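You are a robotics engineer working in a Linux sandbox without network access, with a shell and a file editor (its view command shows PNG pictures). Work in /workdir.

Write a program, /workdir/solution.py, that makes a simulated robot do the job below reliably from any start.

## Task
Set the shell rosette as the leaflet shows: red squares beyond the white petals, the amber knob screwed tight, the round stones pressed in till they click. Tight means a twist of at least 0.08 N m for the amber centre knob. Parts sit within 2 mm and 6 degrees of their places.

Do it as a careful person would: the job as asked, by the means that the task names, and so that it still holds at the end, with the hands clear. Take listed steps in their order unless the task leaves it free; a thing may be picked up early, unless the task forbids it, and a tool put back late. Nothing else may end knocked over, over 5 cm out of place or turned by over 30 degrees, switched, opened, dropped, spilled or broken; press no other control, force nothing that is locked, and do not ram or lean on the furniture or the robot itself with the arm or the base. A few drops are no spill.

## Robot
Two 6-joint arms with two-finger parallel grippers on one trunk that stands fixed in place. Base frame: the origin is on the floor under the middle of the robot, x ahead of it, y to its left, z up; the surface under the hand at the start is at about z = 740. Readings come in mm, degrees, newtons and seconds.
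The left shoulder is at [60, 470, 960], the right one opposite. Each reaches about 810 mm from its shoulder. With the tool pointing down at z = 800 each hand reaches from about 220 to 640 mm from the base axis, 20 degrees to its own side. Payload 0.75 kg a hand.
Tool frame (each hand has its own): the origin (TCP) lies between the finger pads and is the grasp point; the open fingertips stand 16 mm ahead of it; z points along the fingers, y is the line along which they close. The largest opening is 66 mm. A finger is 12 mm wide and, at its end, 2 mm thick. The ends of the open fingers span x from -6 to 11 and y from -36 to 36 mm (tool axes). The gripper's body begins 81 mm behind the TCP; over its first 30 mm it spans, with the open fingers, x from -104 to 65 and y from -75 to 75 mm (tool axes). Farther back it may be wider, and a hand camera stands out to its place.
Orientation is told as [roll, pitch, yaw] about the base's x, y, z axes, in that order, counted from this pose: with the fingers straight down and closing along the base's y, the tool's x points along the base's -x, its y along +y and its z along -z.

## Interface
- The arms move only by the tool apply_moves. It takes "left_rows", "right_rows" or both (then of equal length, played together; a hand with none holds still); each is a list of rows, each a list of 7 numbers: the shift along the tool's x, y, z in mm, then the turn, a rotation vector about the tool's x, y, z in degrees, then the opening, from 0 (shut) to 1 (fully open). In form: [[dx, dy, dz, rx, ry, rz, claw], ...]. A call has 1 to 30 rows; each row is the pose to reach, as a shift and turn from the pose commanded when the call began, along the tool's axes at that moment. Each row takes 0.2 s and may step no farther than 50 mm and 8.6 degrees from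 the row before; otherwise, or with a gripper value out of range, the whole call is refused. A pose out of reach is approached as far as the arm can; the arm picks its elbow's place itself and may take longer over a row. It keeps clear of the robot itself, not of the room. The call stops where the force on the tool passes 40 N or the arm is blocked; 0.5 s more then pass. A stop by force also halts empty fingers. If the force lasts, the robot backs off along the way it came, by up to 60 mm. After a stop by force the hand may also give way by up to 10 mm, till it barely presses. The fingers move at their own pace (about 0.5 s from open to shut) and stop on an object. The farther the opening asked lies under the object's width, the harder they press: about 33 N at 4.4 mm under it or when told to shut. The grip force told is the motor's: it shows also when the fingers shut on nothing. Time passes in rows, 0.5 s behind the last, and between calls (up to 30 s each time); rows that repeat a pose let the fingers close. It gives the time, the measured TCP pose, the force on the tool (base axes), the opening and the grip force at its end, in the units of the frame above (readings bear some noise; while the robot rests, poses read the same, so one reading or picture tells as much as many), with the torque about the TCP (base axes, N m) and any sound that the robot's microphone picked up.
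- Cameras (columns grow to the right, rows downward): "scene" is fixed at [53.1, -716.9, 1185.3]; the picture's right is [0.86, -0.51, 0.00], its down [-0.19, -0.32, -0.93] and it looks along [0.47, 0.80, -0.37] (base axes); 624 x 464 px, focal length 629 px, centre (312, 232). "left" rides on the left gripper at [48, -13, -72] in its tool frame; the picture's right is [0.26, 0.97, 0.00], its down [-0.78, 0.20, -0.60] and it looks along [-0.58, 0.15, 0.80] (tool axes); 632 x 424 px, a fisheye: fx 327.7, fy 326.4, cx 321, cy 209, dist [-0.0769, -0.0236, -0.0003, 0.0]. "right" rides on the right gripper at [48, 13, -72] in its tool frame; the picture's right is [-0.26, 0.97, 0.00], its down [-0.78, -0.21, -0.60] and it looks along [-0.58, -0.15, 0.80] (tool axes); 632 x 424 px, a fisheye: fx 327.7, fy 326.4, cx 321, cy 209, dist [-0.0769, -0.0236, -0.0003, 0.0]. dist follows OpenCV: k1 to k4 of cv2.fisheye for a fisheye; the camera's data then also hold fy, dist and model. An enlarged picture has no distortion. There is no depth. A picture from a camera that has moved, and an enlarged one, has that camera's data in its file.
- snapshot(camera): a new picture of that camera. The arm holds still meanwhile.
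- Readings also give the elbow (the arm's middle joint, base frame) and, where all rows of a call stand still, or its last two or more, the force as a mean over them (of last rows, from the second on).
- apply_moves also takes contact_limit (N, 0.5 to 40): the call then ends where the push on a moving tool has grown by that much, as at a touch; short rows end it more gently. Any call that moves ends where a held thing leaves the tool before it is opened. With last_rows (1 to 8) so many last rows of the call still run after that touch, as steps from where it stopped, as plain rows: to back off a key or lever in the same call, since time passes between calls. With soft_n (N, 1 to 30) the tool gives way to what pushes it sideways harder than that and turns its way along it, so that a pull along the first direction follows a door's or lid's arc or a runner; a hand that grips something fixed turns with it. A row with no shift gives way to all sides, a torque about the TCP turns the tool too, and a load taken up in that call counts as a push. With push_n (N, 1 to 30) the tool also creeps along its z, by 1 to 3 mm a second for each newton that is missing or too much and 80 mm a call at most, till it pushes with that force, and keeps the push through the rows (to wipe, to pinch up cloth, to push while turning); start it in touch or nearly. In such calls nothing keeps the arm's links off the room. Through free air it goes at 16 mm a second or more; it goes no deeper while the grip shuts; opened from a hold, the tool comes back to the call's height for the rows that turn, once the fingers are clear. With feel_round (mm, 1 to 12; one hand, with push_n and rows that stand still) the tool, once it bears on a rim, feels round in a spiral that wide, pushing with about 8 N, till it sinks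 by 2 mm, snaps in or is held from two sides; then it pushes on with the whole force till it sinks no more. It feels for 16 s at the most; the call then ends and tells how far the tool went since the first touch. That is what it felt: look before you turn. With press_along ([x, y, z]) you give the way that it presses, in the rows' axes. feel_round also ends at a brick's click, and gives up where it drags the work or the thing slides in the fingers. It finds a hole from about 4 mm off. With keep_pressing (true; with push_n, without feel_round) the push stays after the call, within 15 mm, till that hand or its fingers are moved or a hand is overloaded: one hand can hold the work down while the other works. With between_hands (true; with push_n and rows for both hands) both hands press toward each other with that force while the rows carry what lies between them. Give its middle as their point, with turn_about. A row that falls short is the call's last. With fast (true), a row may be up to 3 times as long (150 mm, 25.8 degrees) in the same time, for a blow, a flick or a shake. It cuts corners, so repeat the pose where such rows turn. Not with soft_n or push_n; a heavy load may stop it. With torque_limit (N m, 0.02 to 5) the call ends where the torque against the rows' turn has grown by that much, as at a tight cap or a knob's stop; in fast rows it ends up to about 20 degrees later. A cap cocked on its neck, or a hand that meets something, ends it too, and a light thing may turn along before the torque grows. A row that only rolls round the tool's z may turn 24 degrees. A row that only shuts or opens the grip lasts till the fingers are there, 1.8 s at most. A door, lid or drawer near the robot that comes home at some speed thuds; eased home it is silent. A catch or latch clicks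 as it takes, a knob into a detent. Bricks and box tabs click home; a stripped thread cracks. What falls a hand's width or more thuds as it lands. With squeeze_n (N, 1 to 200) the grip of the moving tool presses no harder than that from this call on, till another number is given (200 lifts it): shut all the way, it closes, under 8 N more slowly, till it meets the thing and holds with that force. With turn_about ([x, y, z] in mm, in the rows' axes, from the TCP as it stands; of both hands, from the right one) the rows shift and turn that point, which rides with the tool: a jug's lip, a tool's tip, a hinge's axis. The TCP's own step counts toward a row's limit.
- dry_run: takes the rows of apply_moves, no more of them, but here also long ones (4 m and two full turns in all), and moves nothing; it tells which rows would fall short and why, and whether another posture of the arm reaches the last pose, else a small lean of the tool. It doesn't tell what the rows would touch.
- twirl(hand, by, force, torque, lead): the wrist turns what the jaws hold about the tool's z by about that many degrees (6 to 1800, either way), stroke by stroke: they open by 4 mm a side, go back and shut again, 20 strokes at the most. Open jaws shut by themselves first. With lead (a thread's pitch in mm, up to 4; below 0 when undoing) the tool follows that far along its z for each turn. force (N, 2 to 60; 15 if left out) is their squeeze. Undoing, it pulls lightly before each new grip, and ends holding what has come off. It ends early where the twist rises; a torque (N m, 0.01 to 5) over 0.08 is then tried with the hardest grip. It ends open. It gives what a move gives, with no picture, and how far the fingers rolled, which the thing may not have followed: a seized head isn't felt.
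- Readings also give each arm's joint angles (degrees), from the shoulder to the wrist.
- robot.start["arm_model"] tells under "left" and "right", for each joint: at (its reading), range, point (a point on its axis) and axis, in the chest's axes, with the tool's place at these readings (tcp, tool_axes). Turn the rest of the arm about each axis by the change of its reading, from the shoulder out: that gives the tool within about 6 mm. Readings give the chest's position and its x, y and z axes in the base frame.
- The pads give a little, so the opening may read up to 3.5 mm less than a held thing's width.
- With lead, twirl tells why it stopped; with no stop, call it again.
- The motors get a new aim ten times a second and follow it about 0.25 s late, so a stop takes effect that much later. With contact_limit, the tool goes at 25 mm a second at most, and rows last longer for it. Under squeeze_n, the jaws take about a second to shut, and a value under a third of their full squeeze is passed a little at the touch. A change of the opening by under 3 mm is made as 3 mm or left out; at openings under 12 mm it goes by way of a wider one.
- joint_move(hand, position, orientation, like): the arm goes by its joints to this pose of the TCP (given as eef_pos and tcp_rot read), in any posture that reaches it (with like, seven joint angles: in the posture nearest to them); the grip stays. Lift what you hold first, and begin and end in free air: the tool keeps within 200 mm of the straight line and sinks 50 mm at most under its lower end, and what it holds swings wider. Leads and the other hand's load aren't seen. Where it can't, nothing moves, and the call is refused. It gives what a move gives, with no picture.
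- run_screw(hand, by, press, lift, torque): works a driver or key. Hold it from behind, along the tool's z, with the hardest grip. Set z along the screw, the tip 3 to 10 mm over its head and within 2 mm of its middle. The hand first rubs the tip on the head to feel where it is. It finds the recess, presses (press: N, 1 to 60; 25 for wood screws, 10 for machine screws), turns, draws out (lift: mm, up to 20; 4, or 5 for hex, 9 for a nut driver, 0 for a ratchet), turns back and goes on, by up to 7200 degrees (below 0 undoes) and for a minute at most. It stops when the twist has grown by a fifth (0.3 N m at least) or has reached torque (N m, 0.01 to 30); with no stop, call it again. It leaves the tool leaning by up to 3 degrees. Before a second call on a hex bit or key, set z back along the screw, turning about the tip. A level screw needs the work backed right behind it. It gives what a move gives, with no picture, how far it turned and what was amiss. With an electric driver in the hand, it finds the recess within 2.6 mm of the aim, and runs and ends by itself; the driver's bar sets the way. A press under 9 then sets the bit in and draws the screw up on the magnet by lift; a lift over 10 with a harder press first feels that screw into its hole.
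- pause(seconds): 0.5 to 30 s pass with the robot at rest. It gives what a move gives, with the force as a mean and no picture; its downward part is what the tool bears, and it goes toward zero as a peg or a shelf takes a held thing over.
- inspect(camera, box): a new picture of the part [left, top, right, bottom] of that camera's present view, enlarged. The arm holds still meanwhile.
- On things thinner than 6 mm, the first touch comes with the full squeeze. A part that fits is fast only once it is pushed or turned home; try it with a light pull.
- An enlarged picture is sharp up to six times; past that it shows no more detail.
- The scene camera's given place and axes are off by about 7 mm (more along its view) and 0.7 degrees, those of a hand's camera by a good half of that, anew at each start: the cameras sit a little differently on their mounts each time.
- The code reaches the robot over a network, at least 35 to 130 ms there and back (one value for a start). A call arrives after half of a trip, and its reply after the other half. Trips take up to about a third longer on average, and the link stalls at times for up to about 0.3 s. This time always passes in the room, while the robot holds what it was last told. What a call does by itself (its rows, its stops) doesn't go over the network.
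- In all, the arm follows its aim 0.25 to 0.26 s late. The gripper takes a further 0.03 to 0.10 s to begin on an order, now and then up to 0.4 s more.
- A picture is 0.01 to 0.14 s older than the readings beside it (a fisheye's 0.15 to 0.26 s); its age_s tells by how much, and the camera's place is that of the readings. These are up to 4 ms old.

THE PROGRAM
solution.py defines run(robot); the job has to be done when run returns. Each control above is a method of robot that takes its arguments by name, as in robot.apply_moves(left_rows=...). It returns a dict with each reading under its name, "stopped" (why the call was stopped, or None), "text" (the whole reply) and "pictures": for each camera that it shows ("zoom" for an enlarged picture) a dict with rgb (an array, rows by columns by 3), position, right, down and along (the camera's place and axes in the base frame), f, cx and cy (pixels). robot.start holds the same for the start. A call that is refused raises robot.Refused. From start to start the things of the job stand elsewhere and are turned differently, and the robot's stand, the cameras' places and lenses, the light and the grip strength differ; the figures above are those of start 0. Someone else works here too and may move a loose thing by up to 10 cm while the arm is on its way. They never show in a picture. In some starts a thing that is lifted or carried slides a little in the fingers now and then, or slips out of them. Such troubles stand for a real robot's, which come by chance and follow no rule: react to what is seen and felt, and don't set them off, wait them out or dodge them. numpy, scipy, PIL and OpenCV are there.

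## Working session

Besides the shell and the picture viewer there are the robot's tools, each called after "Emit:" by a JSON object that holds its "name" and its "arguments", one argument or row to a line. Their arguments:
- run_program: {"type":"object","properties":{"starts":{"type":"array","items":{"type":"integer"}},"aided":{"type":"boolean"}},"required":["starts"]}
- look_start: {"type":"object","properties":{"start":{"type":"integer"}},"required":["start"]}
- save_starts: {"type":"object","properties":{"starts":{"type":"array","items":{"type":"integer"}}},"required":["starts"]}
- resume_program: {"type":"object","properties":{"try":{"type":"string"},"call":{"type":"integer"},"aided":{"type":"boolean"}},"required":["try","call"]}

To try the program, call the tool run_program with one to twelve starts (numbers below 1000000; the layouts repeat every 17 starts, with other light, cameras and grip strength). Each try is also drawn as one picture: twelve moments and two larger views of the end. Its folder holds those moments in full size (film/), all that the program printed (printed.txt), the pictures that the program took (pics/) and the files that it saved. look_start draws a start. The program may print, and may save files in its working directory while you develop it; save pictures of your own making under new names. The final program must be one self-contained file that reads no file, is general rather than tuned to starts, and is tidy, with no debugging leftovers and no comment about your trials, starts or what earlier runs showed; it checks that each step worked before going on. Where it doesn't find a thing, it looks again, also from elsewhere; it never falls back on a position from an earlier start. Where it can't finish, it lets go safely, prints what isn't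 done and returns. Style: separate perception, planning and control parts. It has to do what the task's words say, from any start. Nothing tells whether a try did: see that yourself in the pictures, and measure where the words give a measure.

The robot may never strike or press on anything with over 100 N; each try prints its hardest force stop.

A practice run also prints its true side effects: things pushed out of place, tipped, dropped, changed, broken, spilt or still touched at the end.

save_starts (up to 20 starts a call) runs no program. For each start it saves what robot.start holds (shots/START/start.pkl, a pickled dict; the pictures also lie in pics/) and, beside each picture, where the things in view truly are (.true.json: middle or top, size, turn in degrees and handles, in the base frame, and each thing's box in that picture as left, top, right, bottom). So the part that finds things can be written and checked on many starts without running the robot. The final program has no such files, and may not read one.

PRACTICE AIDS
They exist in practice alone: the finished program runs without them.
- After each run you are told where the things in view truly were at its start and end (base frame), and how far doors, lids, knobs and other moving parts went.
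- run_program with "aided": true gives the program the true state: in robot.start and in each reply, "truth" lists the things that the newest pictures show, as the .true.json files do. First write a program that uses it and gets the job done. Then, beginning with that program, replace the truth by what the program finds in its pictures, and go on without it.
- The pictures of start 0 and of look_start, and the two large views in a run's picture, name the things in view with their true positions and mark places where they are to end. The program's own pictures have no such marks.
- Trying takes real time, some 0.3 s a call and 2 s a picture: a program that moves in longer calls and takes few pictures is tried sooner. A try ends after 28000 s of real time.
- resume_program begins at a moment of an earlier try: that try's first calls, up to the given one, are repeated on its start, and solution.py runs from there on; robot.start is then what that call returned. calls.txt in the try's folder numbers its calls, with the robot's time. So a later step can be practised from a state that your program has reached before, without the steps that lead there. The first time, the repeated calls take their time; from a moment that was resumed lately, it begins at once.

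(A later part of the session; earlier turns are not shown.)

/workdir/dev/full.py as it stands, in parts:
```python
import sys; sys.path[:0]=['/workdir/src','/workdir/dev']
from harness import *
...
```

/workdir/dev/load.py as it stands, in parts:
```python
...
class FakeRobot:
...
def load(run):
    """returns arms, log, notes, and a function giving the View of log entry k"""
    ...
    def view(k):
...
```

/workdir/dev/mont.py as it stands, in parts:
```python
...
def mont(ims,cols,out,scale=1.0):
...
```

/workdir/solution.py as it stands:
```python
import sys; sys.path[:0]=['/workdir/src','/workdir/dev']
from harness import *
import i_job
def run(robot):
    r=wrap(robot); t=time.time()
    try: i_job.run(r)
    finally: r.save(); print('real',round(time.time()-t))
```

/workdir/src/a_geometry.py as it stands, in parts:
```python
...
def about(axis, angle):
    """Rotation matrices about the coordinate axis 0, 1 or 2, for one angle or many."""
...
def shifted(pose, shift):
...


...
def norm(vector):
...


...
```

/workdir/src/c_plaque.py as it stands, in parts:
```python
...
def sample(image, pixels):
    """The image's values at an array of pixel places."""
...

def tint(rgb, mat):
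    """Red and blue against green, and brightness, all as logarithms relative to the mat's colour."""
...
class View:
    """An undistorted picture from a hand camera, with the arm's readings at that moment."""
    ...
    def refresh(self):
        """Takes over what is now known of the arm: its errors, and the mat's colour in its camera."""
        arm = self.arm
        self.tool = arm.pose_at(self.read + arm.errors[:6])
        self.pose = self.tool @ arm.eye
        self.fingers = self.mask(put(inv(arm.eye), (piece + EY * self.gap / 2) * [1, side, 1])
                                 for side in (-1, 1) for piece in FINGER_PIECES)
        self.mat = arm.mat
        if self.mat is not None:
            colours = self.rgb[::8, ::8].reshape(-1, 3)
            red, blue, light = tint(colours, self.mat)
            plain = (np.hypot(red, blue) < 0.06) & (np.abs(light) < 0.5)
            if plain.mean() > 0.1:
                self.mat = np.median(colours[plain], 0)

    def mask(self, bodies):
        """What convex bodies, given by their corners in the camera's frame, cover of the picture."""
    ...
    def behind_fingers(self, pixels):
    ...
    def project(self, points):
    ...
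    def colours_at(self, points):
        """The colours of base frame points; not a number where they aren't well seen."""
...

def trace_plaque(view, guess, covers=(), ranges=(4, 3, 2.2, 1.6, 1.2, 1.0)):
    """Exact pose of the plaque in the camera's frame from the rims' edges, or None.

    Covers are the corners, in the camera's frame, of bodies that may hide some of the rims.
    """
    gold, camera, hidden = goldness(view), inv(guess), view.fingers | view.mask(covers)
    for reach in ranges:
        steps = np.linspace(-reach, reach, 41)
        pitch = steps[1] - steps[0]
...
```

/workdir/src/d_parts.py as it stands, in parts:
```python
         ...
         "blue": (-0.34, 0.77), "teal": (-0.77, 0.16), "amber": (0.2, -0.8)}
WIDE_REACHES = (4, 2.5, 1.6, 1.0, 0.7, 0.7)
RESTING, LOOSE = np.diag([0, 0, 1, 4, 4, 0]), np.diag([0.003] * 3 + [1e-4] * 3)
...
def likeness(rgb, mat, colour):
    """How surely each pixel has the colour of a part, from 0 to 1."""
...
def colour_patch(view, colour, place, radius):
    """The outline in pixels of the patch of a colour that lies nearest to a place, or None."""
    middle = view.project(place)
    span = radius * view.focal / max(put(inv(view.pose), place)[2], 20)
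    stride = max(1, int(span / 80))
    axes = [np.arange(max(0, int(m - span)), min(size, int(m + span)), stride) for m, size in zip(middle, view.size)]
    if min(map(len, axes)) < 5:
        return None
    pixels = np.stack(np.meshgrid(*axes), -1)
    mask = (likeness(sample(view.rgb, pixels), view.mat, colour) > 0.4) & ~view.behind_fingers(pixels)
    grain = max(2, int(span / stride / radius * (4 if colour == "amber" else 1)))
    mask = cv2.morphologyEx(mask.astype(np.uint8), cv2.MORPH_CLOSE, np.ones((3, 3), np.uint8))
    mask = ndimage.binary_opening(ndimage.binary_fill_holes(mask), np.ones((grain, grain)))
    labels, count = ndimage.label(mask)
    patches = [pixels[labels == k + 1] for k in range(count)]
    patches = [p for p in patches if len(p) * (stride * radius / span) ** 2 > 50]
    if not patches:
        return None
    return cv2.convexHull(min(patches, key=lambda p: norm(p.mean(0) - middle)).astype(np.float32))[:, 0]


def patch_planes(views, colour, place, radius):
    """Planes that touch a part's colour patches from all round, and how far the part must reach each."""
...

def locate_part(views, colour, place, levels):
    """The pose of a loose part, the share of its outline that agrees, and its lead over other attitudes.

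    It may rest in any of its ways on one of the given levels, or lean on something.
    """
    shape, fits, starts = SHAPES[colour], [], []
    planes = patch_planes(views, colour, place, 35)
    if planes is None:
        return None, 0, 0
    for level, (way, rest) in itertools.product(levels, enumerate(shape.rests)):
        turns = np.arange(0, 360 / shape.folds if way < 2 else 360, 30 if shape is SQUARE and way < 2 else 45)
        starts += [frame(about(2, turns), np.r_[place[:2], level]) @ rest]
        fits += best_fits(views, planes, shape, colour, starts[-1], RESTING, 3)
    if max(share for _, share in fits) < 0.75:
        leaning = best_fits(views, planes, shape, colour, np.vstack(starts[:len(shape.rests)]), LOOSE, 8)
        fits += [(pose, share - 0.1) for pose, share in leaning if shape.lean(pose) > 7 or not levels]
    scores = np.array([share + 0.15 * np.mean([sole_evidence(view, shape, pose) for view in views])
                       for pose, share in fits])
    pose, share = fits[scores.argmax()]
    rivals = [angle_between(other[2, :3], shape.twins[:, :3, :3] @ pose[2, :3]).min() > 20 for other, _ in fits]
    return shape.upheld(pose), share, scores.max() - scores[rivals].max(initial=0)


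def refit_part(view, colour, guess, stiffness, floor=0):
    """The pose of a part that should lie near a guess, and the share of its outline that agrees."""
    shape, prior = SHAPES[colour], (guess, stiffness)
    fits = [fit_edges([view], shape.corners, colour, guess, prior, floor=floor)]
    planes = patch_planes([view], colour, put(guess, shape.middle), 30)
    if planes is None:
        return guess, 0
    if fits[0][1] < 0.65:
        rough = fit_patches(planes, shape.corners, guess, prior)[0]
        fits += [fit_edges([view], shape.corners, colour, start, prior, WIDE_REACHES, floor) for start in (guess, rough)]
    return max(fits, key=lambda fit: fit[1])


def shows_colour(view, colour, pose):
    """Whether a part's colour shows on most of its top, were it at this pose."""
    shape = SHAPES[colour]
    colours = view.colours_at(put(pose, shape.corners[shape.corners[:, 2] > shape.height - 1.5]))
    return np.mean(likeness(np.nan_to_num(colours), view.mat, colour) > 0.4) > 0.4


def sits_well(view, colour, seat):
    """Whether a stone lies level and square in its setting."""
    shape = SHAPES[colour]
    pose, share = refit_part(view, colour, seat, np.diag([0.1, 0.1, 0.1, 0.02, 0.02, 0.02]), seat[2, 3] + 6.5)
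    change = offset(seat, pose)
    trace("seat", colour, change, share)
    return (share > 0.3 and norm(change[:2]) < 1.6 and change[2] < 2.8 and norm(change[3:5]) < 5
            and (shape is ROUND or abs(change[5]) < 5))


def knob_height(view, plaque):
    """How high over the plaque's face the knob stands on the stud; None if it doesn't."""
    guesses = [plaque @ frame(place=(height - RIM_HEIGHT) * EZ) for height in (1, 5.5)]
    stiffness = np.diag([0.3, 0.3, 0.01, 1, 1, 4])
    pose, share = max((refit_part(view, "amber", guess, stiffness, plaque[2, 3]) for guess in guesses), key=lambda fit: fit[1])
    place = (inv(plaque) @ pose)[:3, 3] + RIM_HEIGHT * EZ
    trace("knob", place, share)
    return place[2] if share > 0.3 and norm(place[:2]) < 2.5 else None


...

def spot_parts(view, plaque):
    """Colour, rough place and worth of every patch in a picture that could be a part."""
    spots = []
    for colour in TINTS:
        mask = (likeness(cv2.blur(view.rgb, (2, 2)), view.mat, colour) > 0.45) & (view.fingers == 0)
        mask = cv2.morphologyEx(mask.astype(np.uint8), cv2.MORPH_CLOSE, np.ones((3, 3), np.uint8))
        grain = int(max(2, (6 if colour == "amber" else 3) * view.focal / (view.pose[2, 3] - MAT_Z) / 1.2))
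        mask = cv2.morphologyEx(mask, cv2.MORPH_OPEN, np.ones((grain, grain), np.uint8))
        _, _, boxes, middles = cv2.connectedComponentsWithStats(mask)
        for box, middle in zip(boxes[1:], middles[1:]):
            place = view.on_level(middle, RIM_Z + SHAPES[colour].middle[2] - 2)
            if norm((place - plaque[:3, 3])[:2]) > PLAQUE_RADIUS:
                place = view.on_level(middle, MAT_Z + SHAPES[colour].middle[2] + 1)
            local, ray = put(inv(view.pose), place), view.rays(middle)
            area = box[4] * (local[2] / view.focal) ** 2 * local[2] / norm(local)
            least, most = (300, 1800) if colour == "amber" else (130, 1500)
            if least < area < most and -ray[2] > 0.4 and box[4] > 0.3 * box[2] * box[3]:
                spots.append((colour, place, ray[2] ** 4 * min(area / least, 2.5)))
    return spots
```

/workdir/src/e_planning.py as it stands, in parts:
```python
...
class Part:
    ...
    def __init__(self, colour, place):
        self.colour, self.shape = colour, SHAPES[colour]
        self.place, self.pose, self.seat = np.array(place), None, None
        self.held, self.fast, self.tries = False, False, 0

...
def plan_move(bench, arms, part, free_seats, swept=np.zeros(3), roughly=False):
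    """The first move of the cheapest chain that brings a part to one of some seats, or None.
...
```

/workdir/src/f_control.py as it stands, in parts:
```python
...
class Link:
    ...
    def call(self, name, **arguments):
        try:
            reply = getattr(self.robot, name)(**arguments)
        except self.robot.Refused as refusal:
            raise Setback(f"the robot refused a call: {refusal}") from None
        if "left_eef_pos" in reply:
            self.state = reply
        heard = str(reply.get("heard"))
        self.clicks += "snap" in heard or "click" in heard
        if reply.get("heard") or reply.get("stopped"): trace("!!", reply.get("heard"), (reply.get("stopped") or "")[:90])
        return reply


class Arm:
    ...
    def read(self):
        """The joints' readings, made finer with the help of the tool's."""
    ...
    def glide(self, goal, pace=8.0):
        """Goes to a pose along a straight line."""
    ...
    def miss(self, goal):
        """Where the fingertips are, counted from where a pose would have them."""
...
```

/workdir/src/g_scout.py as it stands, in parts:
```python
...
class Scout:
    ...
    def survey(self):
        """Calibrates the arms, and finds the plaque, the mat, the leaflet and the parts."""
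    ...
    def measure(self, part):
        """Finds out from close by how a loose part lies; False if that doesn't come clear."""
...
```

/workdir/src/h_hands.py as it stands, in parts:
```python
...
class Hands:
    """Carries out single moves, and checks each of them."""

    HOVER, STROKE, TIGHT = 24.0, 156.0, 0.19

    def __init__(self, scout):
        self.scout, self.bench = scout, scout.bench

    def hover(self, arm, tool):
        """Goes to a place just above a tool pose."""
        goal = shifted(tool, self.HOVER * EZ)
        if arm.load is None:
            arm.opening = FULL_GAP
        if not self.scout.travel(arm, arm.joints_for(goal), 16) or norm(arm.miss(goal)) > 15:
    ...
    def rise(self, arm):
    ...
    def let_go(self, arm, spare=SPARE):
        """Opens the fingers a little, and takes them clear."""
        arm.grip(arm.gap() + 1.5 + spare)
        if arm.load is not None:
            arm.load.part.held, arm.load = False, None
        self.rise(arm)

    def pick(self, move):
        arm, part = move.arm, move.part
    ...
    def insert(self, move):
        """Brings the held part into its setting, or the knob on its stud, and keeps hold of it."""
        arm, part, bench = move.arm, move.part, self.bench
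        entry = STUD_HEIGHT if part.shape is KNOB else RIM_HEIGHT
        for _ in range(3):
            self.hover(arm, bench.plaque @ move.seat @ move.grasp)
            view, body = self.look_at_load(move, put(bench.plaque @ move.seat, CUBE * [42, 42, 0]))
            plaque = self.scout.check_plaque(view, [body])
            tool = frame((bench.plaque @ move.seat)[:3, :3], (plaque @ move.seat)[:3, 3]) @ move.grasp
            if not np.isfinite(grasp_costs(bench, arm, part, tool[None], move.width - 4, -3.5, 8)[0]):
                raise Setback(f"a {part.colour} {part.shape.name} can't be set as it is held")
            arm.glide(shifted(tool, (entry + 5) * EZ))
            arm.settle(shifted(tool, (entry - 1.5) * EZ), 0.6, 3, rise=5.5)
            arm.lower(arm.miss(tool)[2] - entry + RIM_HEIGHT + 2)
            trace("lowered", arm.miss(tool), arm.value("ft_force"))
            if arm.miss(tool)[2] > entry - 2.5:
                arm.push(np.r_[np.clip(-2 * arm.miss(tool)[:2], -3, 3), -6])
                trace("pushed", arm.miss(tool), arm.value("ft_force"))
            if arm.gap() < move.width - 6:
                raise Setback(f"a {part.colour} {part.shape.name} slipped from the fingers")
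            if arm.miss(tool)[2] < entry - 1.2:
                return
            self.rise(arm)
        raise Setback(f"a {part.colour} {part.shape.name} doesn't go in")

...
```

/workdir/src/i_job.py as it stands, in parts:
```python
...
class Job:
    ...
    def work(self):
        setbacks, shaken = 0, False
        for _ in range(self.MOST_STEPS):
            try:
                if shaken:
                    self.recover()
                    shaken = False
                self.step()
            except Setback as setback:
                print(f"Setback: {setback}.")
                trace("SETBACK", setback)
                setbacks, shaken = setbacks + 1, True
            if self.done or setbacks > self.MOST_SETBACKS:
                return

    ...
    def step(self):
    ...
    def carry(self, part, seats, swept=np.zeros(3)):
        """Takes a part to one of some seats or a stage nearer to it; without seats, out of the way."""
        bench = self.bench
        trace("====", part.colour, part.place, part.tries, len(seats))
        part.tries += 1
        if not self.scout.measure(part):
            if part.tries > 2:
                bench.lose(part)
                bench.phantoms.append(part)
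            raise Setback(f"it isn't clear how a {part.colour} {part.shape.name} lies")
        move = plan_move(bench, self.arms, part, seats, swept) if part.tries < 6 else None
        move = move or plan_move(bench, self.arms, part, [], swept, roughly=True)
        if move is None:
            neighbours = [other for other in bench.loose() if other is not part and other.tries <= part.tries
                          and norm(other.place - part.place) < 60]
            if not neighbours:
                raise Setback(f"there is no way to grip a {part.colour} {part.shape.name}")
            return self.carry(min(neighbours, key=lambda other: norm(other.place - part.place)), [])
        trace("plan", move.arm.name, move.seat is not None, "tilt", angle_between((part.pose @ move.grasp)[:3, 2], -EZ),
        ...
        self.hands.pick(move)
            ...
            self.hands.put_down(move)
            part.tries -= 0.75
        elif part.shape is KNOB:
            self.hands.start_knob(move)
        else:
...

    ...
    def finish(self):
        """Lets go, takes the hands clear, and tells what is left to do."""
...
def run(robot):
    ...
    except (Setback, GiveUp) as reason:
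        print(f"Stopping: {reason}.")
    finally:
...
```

View /workdir/tmp/a.png

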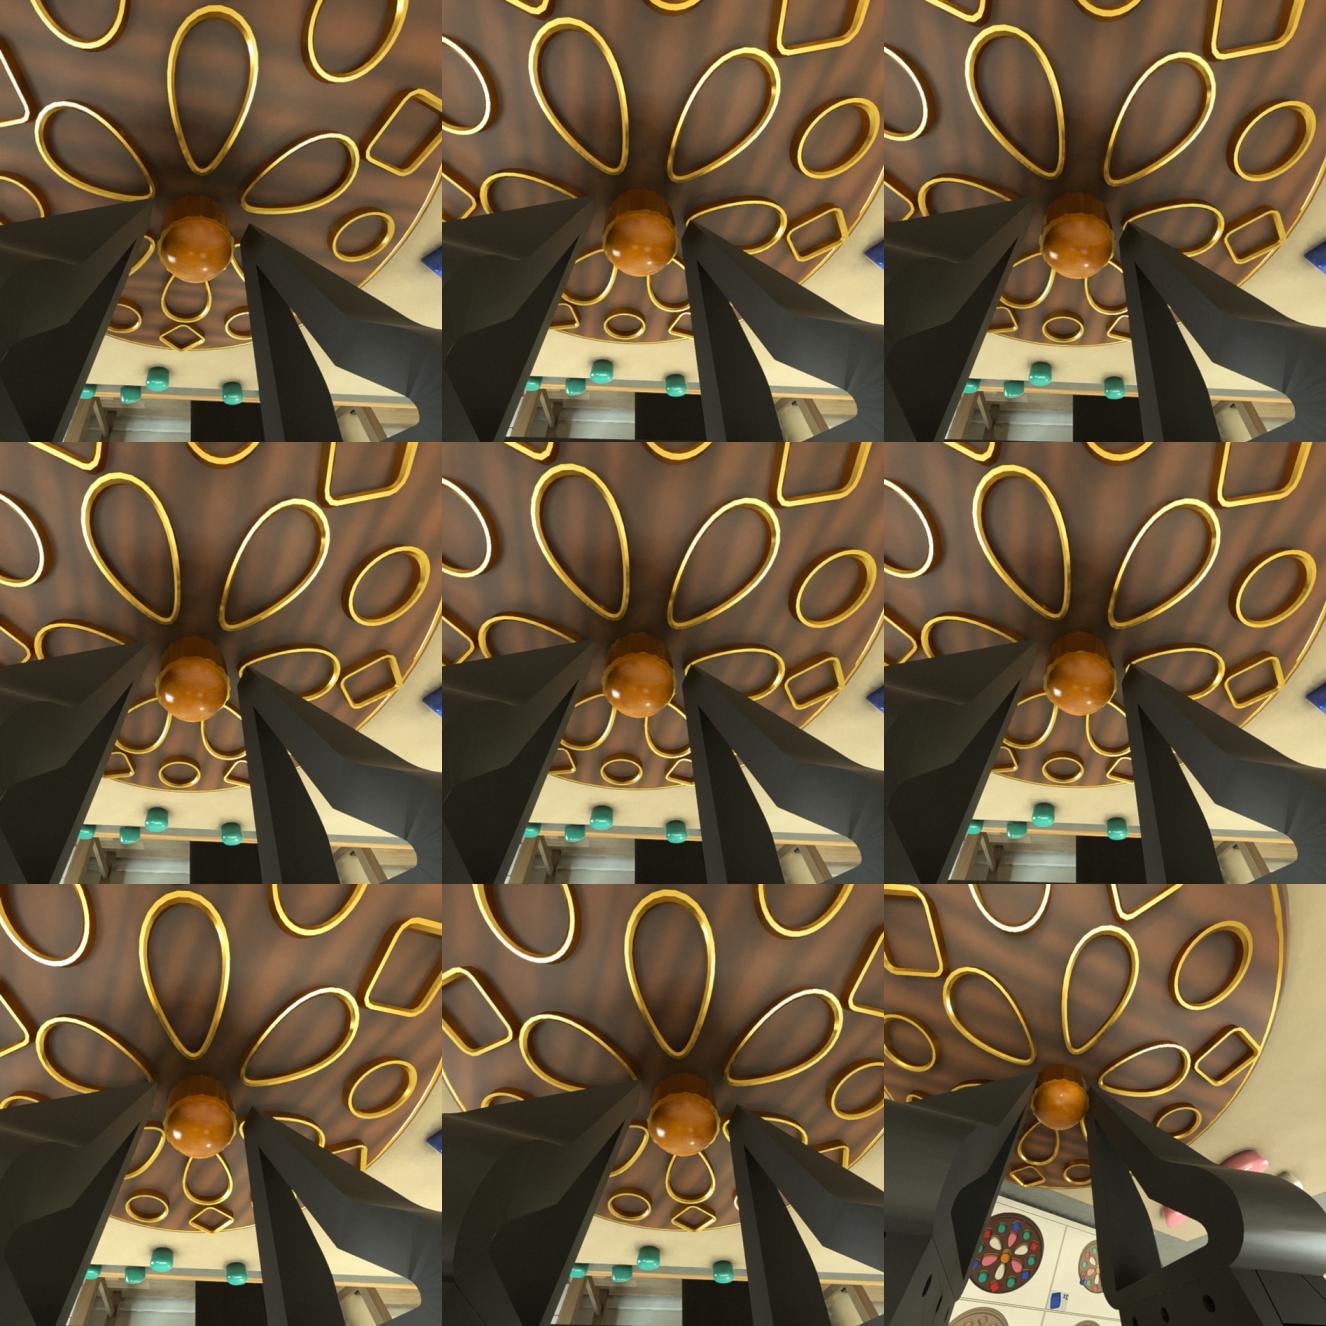

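```bash
cd /workdir/runs/023_start5; ls pics | grep png | sort -n | sed -n 1,12p | tr '\n' ' '; ls pics | grep -c png; grep -n inspect calls.txt | sed -n 1,10p; cat pics/011_zoom.json | tr -d ' \n' | head -c 700
```

```text
000_left.png 000_right.png 000_scene.png 011_zoom.png 012_zoom.png 013_zoom.png 019_zoom.png 020_zoom.png 024_zoom.png 027_zoom.png 031_zoom.png 034_zoom.png 745
8:8 23.9 s inspect
9:9 24.4 s inspect
10:10 24.9 s inspect
14:14 39.8 s inspect
15:15 40.2 s inspect
18:18 48.5 s inspect
20:20 53.4 s inspect
23:23 62.4 s inspect
25:25 66.5 s inspect
27:27 71.7 s inspect
{"position":[473.2,57.7,1047.0],"right":[0.2273,-0.9664,0.1201],"down":[-0.9683,-0.2112,0.1332],"along":[-0.1034,-0.1466,-0.9838],"f":261.6,"cx":332.0,"cy":305.8,"age_s":0.174}
```

```bash
cd /workdir; cat > dev/rec.py <<'E'
"""dev harness: records all calls; zoom pictures go to v/<call>.png"""
import pickle, numpy as np, time, os, cv2
def slim(r,n,folder='v'):
    r=dict(r); pics=r.pop('pictures',{})
    if 'zoom' in pics:
        os.makedirs(folder,exist_ok=True); z=dict(pics['zoom'])
        cv2.imwrite(f'{folder}/{n}.png',z.pop('rgb')[...,::-1],[cv2.IMWRITE_PNG_COMPRESSION,1]); r['pictures']={'zoom':z}
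    return r
class Rec:
    def __init__(s,robot,base=0):
        s.__dict__.update(r=robot,start=robot.start,Refused=robot.Refused,log={},notes=[],t0=time.time(),n=base)
    def __getattr__(s,n):
        f=getattr(s.r,n)
        def g(**kw):
            r=f(**kw); s.n+=1; s.log[s.n]=(n,kw,slim(r,s.n)); return r
        return g
    def note(s,tag,**kw): s.notes.append((s.n,tag,kw))
    def save(s): pickle.dump((s.log,s.notes),open('log.pkl','wb'))
class Replay:
    """gives the logged replies of a run, from call n on"""
    class Refused(Exception): pass
    def __init__(s,folder,n):
        s.__dict__.update(folder=folder,n=n,log=pickle.load(open(folder+'/log.pkl','rb'))[0],start={})
    def note(s,*a,**k): pass
    def __getattr__(s,name):
        def g(**kw):
            s.n+=1; n,k,r=s.log[s.n]; assert n==name,(s.n,n,name)
            if 'pictures' in r: r=dict(r,pictures={'zoom':dict(r['pictures']['zoom'],rgb=cv2.imread(f'{s.folder}/v/{s.n}.png')[...,::-1])})
            return r
        return g
E
cat > dev/harness.py <<'E'
"""dev harness: tracing, checkpoints, perception cases and resuming"""
import sys,builtins,os,copy,glob; sys.path[:0]=['/workdir/src','/workdir/dev']
from rec import *
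import c_plaque,d_parts,e_planning,f_control,g_scout,h_hands,i_job
MODS=[c_plaque,d_parts,e_planning,f_control,g_scout,h_hands,i_job]; M=vars(i_job)
np.set_printoptions(precision=1,suppress=True,linewidth=170)
CUR={'setbacks':0,'most':99,'limit':1e9,'t0':time.time(),'live':True}
class Enough(BaseException): pass
def folder(run): return glob.glob(f'/workdir/runs/{run}*')[0]
def fmt(x):
    if isinstance(x,(float,np.floating)): return f'{x:.2f}'
    if isinstance(x,(list,np.ndarray)):
        try: return '['+' '.join(f'{v:.1f}' for v in np.ravel(x))+']'
        except Exception: return str(x)
    return str(x)
def trace(*a):
    r=CUR.get('robot'); line=f"{r.n if r else 0:4d} "+' '.join(fmt(x) for x in a)
    if CUR['live']:
        with open('trace.txt','a') as f: f.write(line+'\n')
    elif not CUR.get('quiet'): print(line)
    CUR['setbacks']+=a[0]=='SETBACK'
builtins.trace=trace
def wrap(robot,base=0):
    r=Rec(robot,base); CUR['robot']=r; return r
_init=c_plaque.View.__init__
def init(s,picture,arm): s.n=CUR['robot'].n; _init(s,picture,arm)
c_plaque.View.__init__=init
class _P(pickle.Pickler):
    def persistent_id(s,o):
        n=type(o).__name__
        if n=='View': return ('view',pickle.dumps({k:v for k,v in vars(o).items() if k not in('rgb','fingers','arm')}))
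        return ('shape',o.name) if n=='Shape' else ('link',) if n=='Link' else None
def unpickler(f,where,link=None):
    class U(pickle.Unpickler):
        def persistent_load(s,i):
            if i[0]=='view':
                v=M['View'].__new__(M['View']); vars(v).update(pickle.loads(i[1])); v.rgb=cv2.imread(f'{where}/v/{v.n}.png')[...,::-1].astype(np.float32)
                v.fingers=v.mask(M['put'](M['inv'](v.pose)@v.tool,(p+M['EY']*v.gap/2)*[1,side,1]) for side in(-1,1) for p in M['FINGER_PIECES']); return v
            return link if i[0]=='link' else next(v for v in M['SHAPES'].values() if v.name==i[1])
        def find_class(s,m,name): return M[name] if name in M and m[1]=='_' else super().find_class(m,name)
    return U(f)
def spy(name):
    f=M[name]
    def g(*a,**k):
        if CUR.get('cases',True) and CUR.get('robot') is not None:
            d=CUR.get('dir','.')+'/cases'; os.makedirs(d,exist_ok=True); n=CUR['robot'].n
            _P(open(f'{d}/{name}_{n}_{len(glob.glob(f"{d}/{name}_{n}_*"))}.pkl','wb')).dump((a,k))
        return f(*a,**k)
    for m in MODS:
        if name in vars(m): setattr(m,name,g)
for name in ('refit_part','locate_part','trace_plaque','sits_well','knob_height','spot_parts'): spy(name)
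def case(run,name,n,i=0): d=folder(run); return unpickler(open(f'{d}/cases/{name}_{n}_{i}.pkl','rb'),d).load()
def cases(run,name):
    return sorted(tuple(int(x) for x in f[:-4].split('_')[-2:]) for f in glob.glob(f'{folder(run)}/cases/{name}_[0-9]*'))
def checkpoint(scout,**more):
    if not CUR['live']: return
    r=CUR['robot']; link=scout.arms[0].link
    for a in scout.arms: a.last_read=(None,None)
    os.makedirs('ck',exist_ok=True)
    if not os.path.exists('ck/start.pkl'): pickle.dump(r.start,open('ck/start.pkl','wb'))
    lens=[a.lens for a in scout.arms]
    for a in scout.arms: a.lens=None
    _P(open(f'ck/{r.n}.pkl','wb')).dump(dict(n=r.n,scout=scout,state={k:v for k,v in link.state.items() if k!='pictures'},more=more))
    for a,l in zip(scout.arms,lens): a.lens=l
    if CUR['setbacks']>CUR['most'] or time.time()-CUR['t0']>CUR['limit']: raise Enough()
builtins.checkpoint=checkpoint
def revive(r,run,n):
    job=M['Job'].__new__(M['Job']); link=M['Link'](r); d=folder(run)
    c=unpickler(open(f'{d}/ck/{n}.pkl','rb'),d,link).load(); start=pickle.load(open(f'{d}/ck/start.pkl','rb'))
    for a in c['scout'].arms: a.lens=start['pictures'][a.name]
    link.state=r.start if 'left_eef_pos' in r.start else c['state']; r.start=start
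    S=c['scout']; job.scout,job.arms,job.bench,job.hands,job.done=S,S.arms,S.bench,M['Hands'](S),False
    return job
def restore(robot,run,n):
    r=wrap(robot,n); return r,revive(r,run,n)
def offline(): CUR.update(live=False,cases=False); np.set_printoptions(precision=2)
def replay(run,n,record=False):
    CUR.update(live=False,cases=record,dir=folder(run)); r=CUR['robot']=Replay(folder(run),n); return revive(r,run,n)
def bgr(v): return np.ascontiguousarray(v.rgb[...,::-1].astype(np.uint8))
def draw(im,v,P,col=(0,255,0)):
    h=cv2.convexHull(v.project(P).astype(np.float32))[:,0]; cv2.polylines(im,[(h*16).astype(np.int32)],True,col,1,cv2.LINE_AA,4); return im
def go(robot,most=99,limit=1e9,resume=None):
    CUR.update(most=most,limit=limit,t0=time.time(),setbacks=0)
    if resume: r,job=restore(robot,*resume)
    else: r=wrap(robot); job=M['Job'](r)
    try:
        try:
            if not resume: job.scout.survey()
            job.work()
        except (M['Setback'],M['GiveUp']) as e: print('Stopping',e)
        job.finish()
    except Enough: print('enough')
    finally: r.save(); print('real',round(time.time()-CUR['t0']))
E
cat > dev/pic.py <<'E'
import sys,glob; sys.path.insert(0,'/workdir/dev')
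from mont import mont
# usage: pic.py run n1,n2,.. cols scale
d=glob.glob(f'/workdir/runs/{sys.argv[1]}*')[0]
mont([f'{d}/v/{n}.png' for n in sys.argv[2].split(',')],int(sys.argv[3]),'/workdir/tmp/a.png',float(sys.argv[4]))
E
cd runs/023_start5; python3 - <<'E'
import sys; sys.path.insert(0,'/workdir/dev')
from rec import *
log,notes=pickle.load(open('log.pkl','rb'))
new={k:(n,kw,slim(r,k)) for k,(n,kw,r) in enumerate(log) if 0<k<900}
del log
pickle.dump((new,[]),open('log.pkl','wb'))
E
ls -la log.pkl; ls ck | sort -n | head -20 | tr '\n' ' '; rm -rf pics; cd /workdir; python3 dev/pic.py 023 258,265,310,329,357,378 3 0.6
```

```text
-rw-r--r-- 1 agent agent 3915891 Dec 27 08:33 log.pkl
start.pkl 90.pkl 104.pkl 134.pkl 247.pkl 275.pkl 294.pkl 318.pkl 340.pkl 367.pkl 389.pkl 412.pkl 434.pkl 454.pkl 469.pkl 485.pkl 499.pkl 515.pkl 531.pkl 545.pkl 
```

View /workdir/tmp/a.png

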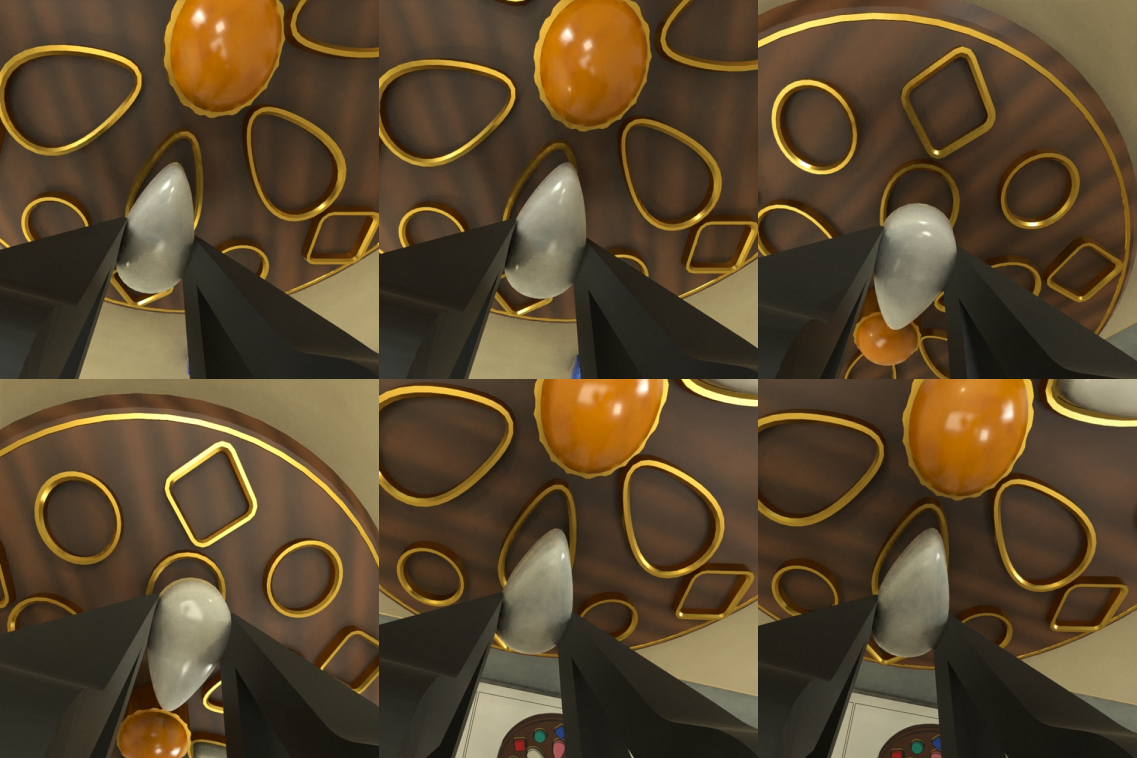

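```bash
cd /workdir; cat > dev/t1.py <<'E'
from harness import *
for n in (247,275,294,318,340,367):
    job=replay('023',n,True); CUR['quiet']=True
    try: job.step()
    except M['Setback'] as e: print(n,e)
offline(); globals().update({k:v for k,v in M.items() if not k.startswith('__')})
for n,i in cases('023','refit_part'):
    a,k=case('023','refit_part',n,i); v,col,g=a[:3]; s=SHAPES[col]
    c=v.colours_at(put(g,s.corners[s.corners[:,2]>s.height-2])); t=np.array(tint(c,v.mat))
    print(n,v.mat,np.nanmedian(c,0),np.nanpercentile(t,[20,50,80],axis=1).T.ravel())
E
python3 dev/t1.py
```

```text
247 a white petal sits badly in the fingers
340 a white petal sits badly in the fingers
367 a white petal sits badly in the fingers
251 [130. 114.  78.] [194.74 186.26 154.65] [-0.08 -0.08 -0.07  0.16  0.17  0.18  0.42  0.46  0.5 ]
258 [154.28 138.26  95.75] [137.11 129.84 107.53] [-0.08 -0.06 -0.05  0.11  0.15  0.18 -0.14 -0.06  0.1 ]
265 [154.28 138.26  95.75] [139.63 132.69 105.66] [-0.08 -0.06 -0.05  0.11  0.13  0.18 -0.15 -0.04  0.06]
282 [104.  91.  61.] [153.99 146.38 115.73] [-0.08 -0.07 -0.07  0.13  0.14  0.14  0.38  0.44  0.46]
290 [131. 116.  79.] [165.58 158.99 132.35] [-0.08 -0.08 -0.07  0.17  0.18  0.19  0.17  0.29  0.36]
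301 [134. 118.  80.] [201.62 193.5  161.54] [-0.08 -0.08 -0.07  0.17  0.18  0.19  0.41  0.46  0.53]
310 [154.28 138.26  95.75] [136.06 130.12 108.83] [-0.08 -0.07 -0.07  0.15  0.18  0.19 -0.13 -0.06  0.11]
318 [154.28 138.26  95.75] [182.4  176.43 148.67] [-0.08 -0.07 -0.06  0.16  0.18  0.19  0.2   0.23  0.28]
322 [131. 116.  80.] [183.61 177.59 150.  ] [-0.08 -0.08 -0.08  0.16  0.18  0.18  0.3   0.4   0.47]
329 [144. 127.  87.] [150.73 143.85 118.02] [-0.09 -0.08 -0.07  0.13  0.15  0.19  0.04  0.12  0.23]
340 [140. 123.  84.] [207.05 200.14 167.09] [-0.1  -0.09 -0.08  0.17  0.18  0.2   0.36  0.46  0.54]
346 [133. 118.  82.] [190.97 184.06 154.68] [-0.08 -0.08 -0.07  0.15  0.16  0.18  0.34  0.42  0.47]
357 [154.28 138.26  95.75] [124.49 120.12  97.11] [-0.08 -0.06 -0.05  0.11  0.13  0.16 -0.25 -0.13  0.03]
371 [133. 118.  82.] [180.11 173.9  145.14] [-0.08 -0.08 -0.07  0.14  0.16  0.18  0.32  0.36  0.44]
378 [154.28 138.26  95.75] [117.39 111.7   88.95] [-0.08 -0.06 -0.04  0.11  0.13  0.15 -0.33 -0.2  -0.11]
```

```bash
cd /workdir; cat > dev/t2.py <<'E'
from harness import *
offline(); globals().update({k:v for k,v in M.items() if not k.startswith('__')})
a,k=case('023','refit_part',282); v=a[0]; cv2.imwrite('tmp/b0.png',bgr(v))
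t=np.stack(tint(cv2.blur(v.rgb,(5,5)),v.mat),-1)
for y in range(20,v.size[1],100): print(y,' | '.join('%.2f %.2f %.2f'%tuple(t[y,x]) for x in range(20,v.size[0],100)))
E
python3 dev/t2.py
```

```text
20 -0.12 0.20 0.08 | -0.13 0.20 0.11 | -0.13 0.20 0.10 | -0.12 0.20 0.06 | -0.12 0.21 0.01 | -0.13 0.20 -0.02 | -0.08 0.16 0.54
120 -0.13 0.18 0.10 | -0.13 0.20 -0.03 | -0.12 0.20 -0.05 | -0.13 0.20 -0.01 | -0.13 0.20 0.02 | -0.12 0.20 0.05 | -0.13 0.19 0.03
220 -0.12 0.19 -0.05 | -0.13 0.16 -0.38 | -0.05 0.13 0.11 | -0.12 0.18 -0.25 | -0.12 0.20 -0.09 | -0.12 0.19 0.03 | -0.12 0.19 -0.01
320 -0.11 0.18 -0.39 | -0.07 0.15 0.10 | -0.08 0.13 0.43 | -0.07 0.14 0.45 | -0.13 0.14 -0.64 | -0.12 0.20 -0.07 | -0.13 0.19 -0.01
420 -0.01 -0.02 -0.08 | 0.07 -0.11 -0.09 | 0.01 -0.01 -0.74 | -0.06 0.12 0.39 | -0.10 0.16 -0.53 | -0.11 0.18 -0.32 | -0.09 0.18 -0.91
520 -0.01 -0.02 -0.05 | -0.01 -0.01 -0.02 | -0.01 -0.01 -0.00 | 0.00 -0.01 -0.05 | -0.01 -0.02 -0.02 | 0.04 -0.05 0.14 | -0.08 0.16 -0.93
620 -0.00 -0.00 0.11 | 0.00 -0.01 0.05 | -0.01 0.00 0.02 | 0.00 -0.00 0.03 | -0.00 0.01 0.08 | -0.00 0.02 0.10 | -0.06 0.16 -0.97
```

View /workdir/tmp/b0.png

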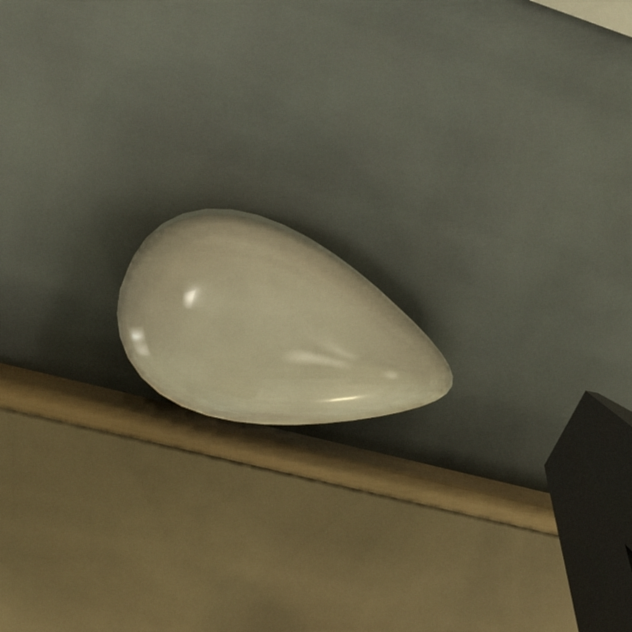

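```bash
cd /workdir; python3 - <<'E'
import re
def sub(f,a,b,c=1):
    s=open(f).read(); assert s.count(a)>=1,(f,a); open(f,'w').write(s.replace(a,b) if c==0 else s.replace(a,b,c))
sub('src/d_parts.py','''    mask = (likeness(sample(view.rgb, pixels), view.mat, colour) > 0.4) & ~view.behind_fingers(pixels)
''','''    colours, free = sample(view.rgb, pixels), ~view.behind_fingers(pixels)
    shade = np.clip(np.median(colours[free, 1]) / view.mat[1], SHADE, 1.1) if free.any() else 1
    mask = (likeness(colours, shade * view.mat, colour) > 0.4) & free
''')
sub('src/d_parts.py','WIDE_REACHES = (4, 2.5, 1.6, 1.0, 0.7, 0.7)','WIDE_REACHES, SHADE = (4, 2.5, 1.6, 1.0, 0.7, 0.7), 0.5')
sub('src/d_parts.py','likeness(np.nan_to_num(colours), view.mat, colour)','likeness(np.nan_to_num(colours), SHADE * view.mat, colour)')
sub('src/d_parts.py','''    planes = patch_planes([view], colour, put(guess, shape.middle), 30)
    if planes is None:
        return guess, 0
    if fits[0][1] < 0.65:
        rough''','''    if fits[0][1] < 0.65:
        planes = patch_planes([view], colour, put(guess, shape.middle), 30)
        if planes is None:
            return guess, 0
        rough''')
sub('src/d_parts.py','''    return (share > 0.3 and norm(change[:2]) < 1.6 and change[2] < 2.8 and norm(change[3:5]) < 5
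            and (shape is ROUND or abs(change[5]) < 5))''','''    return (share > 0.3 and norm(change[:2]) < 1.6 and change[2] < 2.8 and norm(change[3:5]) < 5
            and (shape is ROUND or abs(change[5]) < 5) and shows_colour(view, colour, seat))''')
sub('src/e_planning.py','self.held, self.fast, self.tries = False, False, 0','self.held, self.fast, self.tries, self.doubts = False, False, 0, 0')
sub('src/i_job.py','''        if not self.scout.measure(part):
            if part.tries > 2:
''','''        if not self.scout.measure(part):
            part.doubts += 1
            if part.doubts > 1:
''')
sub('src/i_job.py','''        move = plan_move(bench, self.arms, part, seats, swept) if part.tries < 6 else None
''','''        part.doubts = 0
        move = plan_move(bench, self.arms, part, seats, swept) if part.tries % 6 else None
''')
sub('src/i_job.py','''            part.tries -= 0.75
''','')
sub('src/h_hands.py','''        for _ in range(3):
            self.hover(arm, bench.plaque @ move.seat @ move.grasp)
            view, body''','''        self.hover(arm, bench.plaque @ move.seat @ move.grasp)
        for aside in self.DITHER:
            view, body''')
sub('src/h_hands.py','''(plaque @ move.seat)[:3, 3]) @ move.grasp
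''','''(plaque @ move.seat)[:3, 3] + aside) @ move.grasp
''')
sub('src/h_hands.py','''            arm.glide(shifted(tool, (entry + 5) * EZ))
''','''            if arm.miss(tool)[2] > entry + 9:
                arm.glide(shifted(tool, (entry + 5) * EZ))
''')
sub('src/h_hands.py','''                return
            self.rise(arm)
''','''                return
            arm.glide(shifted(tool, (entry + 6) * EZ))
''')
sub('src/h_hands.py','''TIGHT = 24.0, 156.0, 0.19
''','''TIGHT = 24.0, 156.0, 0.19
    DITHER = np.array([0, 0, 1, 1, 1, 1])[:, None] * about(2, 90.0 * np.arange(6))[..., 0]
''')
E
cat > dev/full.py <<'E'
import sys; sys.path[:0]=['/workdir/src','/workdir/dev']
from harness import *
def run(robot): go(robot,most=5,limit=1700)
E
cp dev/full.py solution.py; python3 dev/t1.py | head -5
```

```text
Traceback (most recent call last):
  File "/workdir/dev/t1.py", line 4, in <module>
    try: job.step()
         ~~~~~~~~^^
  File "/workdir/src/i_job.py", line 54, in step
    self.carry(min(bench.loose(colours[0]), key=self.effort), bench.free_seats(colours[0]))
    ~~~~~~~~~~^^^^^^^^^^^^^^^^^^^^^^^^^^^^^^^^^^^^^^^^^^^^^^^^^^^^^^^^^^^^^^^^^^^^^^^^^^^^^
  File "/workdir/src/i_job.py", line 116, in carry
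    self.hands.set_stone(move)
    ~~~~~~~~~~~~~~~~~~~~^^^^^^
  File "/workdir/src/h_hands.py", line 121, in set_stone
    self.insert(move)
    ~~~~~~~~~~~^^^^^^
  File "/workdir/src/h_hands.py", line 99, in insert
    view, body = self.look_at_load(move, put(bench.plaque @ move.seat, CUBE * [42, 42, 0]))
                 ~~~~~~~~~~~~~~~~~^^^^^^^^^^^^^^^^^^^^^^^^^^^^^^^^^^^^^^^^^^^^^^^^^^^^^^^^^
  File "/workdir/src/h_hands.py", line 66, in look_at_load
    view = arm.look(np.vstack([put(arm.pose() @ inv(move.grasp), part.shape.corners), points]), 12)
  File "/workdir/src/f_control.py", line 226, in look
    return View(self.link.call("inspect", camera=self.name, box=box)["pictures"]["zoom"], self)
                ~~~~~~~~~~~~~~^^^^^^^^^^^^^^^^^^^^^^^^^^^^^^^^^^^^^^
  File "/workdir/src/f_control.py", line 23, in call
    reply = getattr(self.robot, name)(**arguments)
  File "/workdir/dev/rec.py", line 27, in g
    s.n+=1; n,k,r=s.log[s.n]; assert n==name,(s.n,n,name)
                                     ^^^^^^^
AssertionError: (264, 'apply_moves', 'inspect')
```

Emit:
{"name": "run_program", "arguments": {
  "starts": [5,1],
  "aided": true
}}

```text
start 5: the program ran to its end; ended at 1180 s after 548 calls; force stops 0; side effects: none; picture: runs/024_start5/film.png
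truly, at the start (base frame, mm): round plaque middle [480.0, 127.0, 764.0], turned -90.0 degrees; white shell petal middle [455.0, 376.0, 757.0], turned 55.0 degrees; red square stone middle [519.0, -145.0, 757.0], turned 8.0 degrees; pink shell petal middle [359.0, 319.0, 757.0], turned -100.0 degrees; blue square stone middle [440.0, -74.0, 757.0], turned 56.0 degrees; white shell petal middle [360.0, 390.0, 757.0], turned 144.0 degrees; red square stone middle [399.0, -170.0, 757.0], turned -31.0 degrees; pink shell petal middle [552.0, 335.0, 757.0], turned -144.0 degrees; blue square stone middle [556.0, -65.0, 757.0], turned -150.0 degrees; white shell petal middle [613.0, 355.0, 747.0], turned 88.0 degrees; red square stone middle [555.0, -175.0, 757.0], turned 123.0 degrees; pink shell petal middle [465.0, 307.0, 757.0], turned 175.0 degrees; blue square stone middle [460.0, -26.0, 757.0], turned -28.0 degrees; teal round stone middle [265.0, 299.0, 747.0], turned 27.0 degrees; teal round stone middle [267.0, 217.0, 747.0], turned 124.0 degrees; teal round stone middle [269.0, 171.0, 752.0], turned 177.0 degrees
truly, at the end (base frame, mm): round plaque middle [481.0, 135.0, 764.0], turned -92.0 degrees; white shell petal middle [523.0, 134.0, 777.0], turned -2.0 degrees; red square stone middle [519.0, -144.0, 757.0], turned 9.0 degrees; pink shell petal middle [503.0, 171.0, 777.0], turned 58.0 degrees; blue square stone middle [440.0, -73.0, 757.0], turned 56.0 degrees; white shell petal middle [460.0, 173.0, 777.0], turned 119.0 degrees; red square stone middle [399.0, -169.0, 757.0], turned -30.0 degrees; pink shell petal middle [501.0, 98.0, 779.0], turned -61.0 degrees; blue square stone middle [556.0, -64.0, 757.0], turned -150.0 degrees; white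 shell petal middle [458.0, 98.0, 777.0], turned -121.0 degrees; red square stone middle [555.0, -174.0, 757.0], turned 123.0 degrees; pink shell petal middle [438.0, 136.0, 777.0], turned 179.0 degrees; blue square stone middle [460.0, -25.0, 757.0], turned -28.0 degrees; teal round stone middle [265.0, 299.0, 747.0], turned 27.0 degrees; teal round stone middle [267.0, 217.0, 747.0], turned 124.0 degrees; teal round stone middle [268.0, 171.0, 751.0], turned 178.0 degrees
Setback: a white petal doesn't lie as it was seen.
Setback: a pink petal doesn't sit in its setting.
Setback: a pink petal doesn't lie as it was seen.
Setback: the fingers didn't close as they should.
Setback: a pink petal doesn't sit in its setting.
Setback: it isn't clear how a pink petal lies.
enough
real 785

start 1: the program ran to its end; ended at 1878 s after 998 calls; force stops 0; side effects: none; picture: runs/024_start1/film.png
truly, at the start (base frame, mm): round plaque middle [530.0, -23.0, 764.0], turned -90.0 degrees; white shell petal middle [515.0, 232.0, 757.0], turned 5.0 degrees; red square stone middle [505.0, -245.0, 757.0], turned 140.0 degrees; pink shell petal middle [455.0, 139.0, 757.0], turned -115.0 degrees; blue square stone middle [468.0, -226.0, 757.0], turned 100.0 degrees; white shell petal middle [440.0, 232.0, 757.0], turned 10.0 degrees; red square stone middle [435.0, -360.0, 747.0], turned 162.0 degrees; pink shell petal middle [621.0, 124.0, 757.0], turned -30.0 degrees; blue square stone middle [584.0, -181.0, 757.0], turned 90.0 degrees; white shell petal middle [594.0, 205.0, 757.0], turned -29.0 degrees; red square stone middle [614.0, -296.0, 757.0], turned 45.0 degrees; pink shell petal middle [515.0, 157.0, 757.0], turned 175.0 degrees;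 blue square stone middle [510.0, -203.0, 757.0], turned -91.0 degrees; teal round stone middle [393.0, 104.0, 757.0], turned 167.0 degrees; teal round stone middle [300.0, 66.0, 747.0], turned -107.0 degrees; teal round stone middle [314.0, 23.0, 750.0], turned 87.0 degrees
truly, at the end (base frame, mm): round plaque middle [518.0, -16.0, 764.0], turned -94.0 degrees; white shell petal middle [493.0, -52.0, 777.0], turned -124.0 degrees; red square stone middle [471.0, -84.0, 777.0], turned 101.0 degrees; pink shell petal middle [541.0, 19.0, 777.0], turned 57.0 degrees; blue square stone middle [553.0, -90.0, 777.0], turned 161.0 degrees; white shell petal middle [499.0, 22.0, 777.0], turned 117.0 degrees; red square stone middle [481.0, 57.0, 777.0], turned 161.0 degrees; pink shell petal middle [537.0, -55.0, 777.0], turned -65.0 degrees; blue square stone middle [563.0, 52.0, 777.0], turned 101.0 degrees; white shell petal middle [560.0, -19.0, 777.0], turned -4.0 degrees; red square stone middle [599.0, -22.0, 777.0], turned 41.0 degrees; pink shell petal middle [475.0, -13.0, 777.0], turned 176.0 degrees; teal round stone middle [455.0, 26.0, 777.0], turned -173.0 degrees; teal round stone middle [523.0, 59.0, 777.0], turned -54.0 degrees; teal round stone middle [581.0, -59.0, 777.0], turned -33.0 degrees; teal round stone middle [512.0, -92.0, 777.0], turned -152.0 degrees
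Setback: a white petal can't be set as it is held.
Setback: a white petal doesn't sit in its setting.
Setback: a round stone didn't click.
The rosette is set.
real 1118
```

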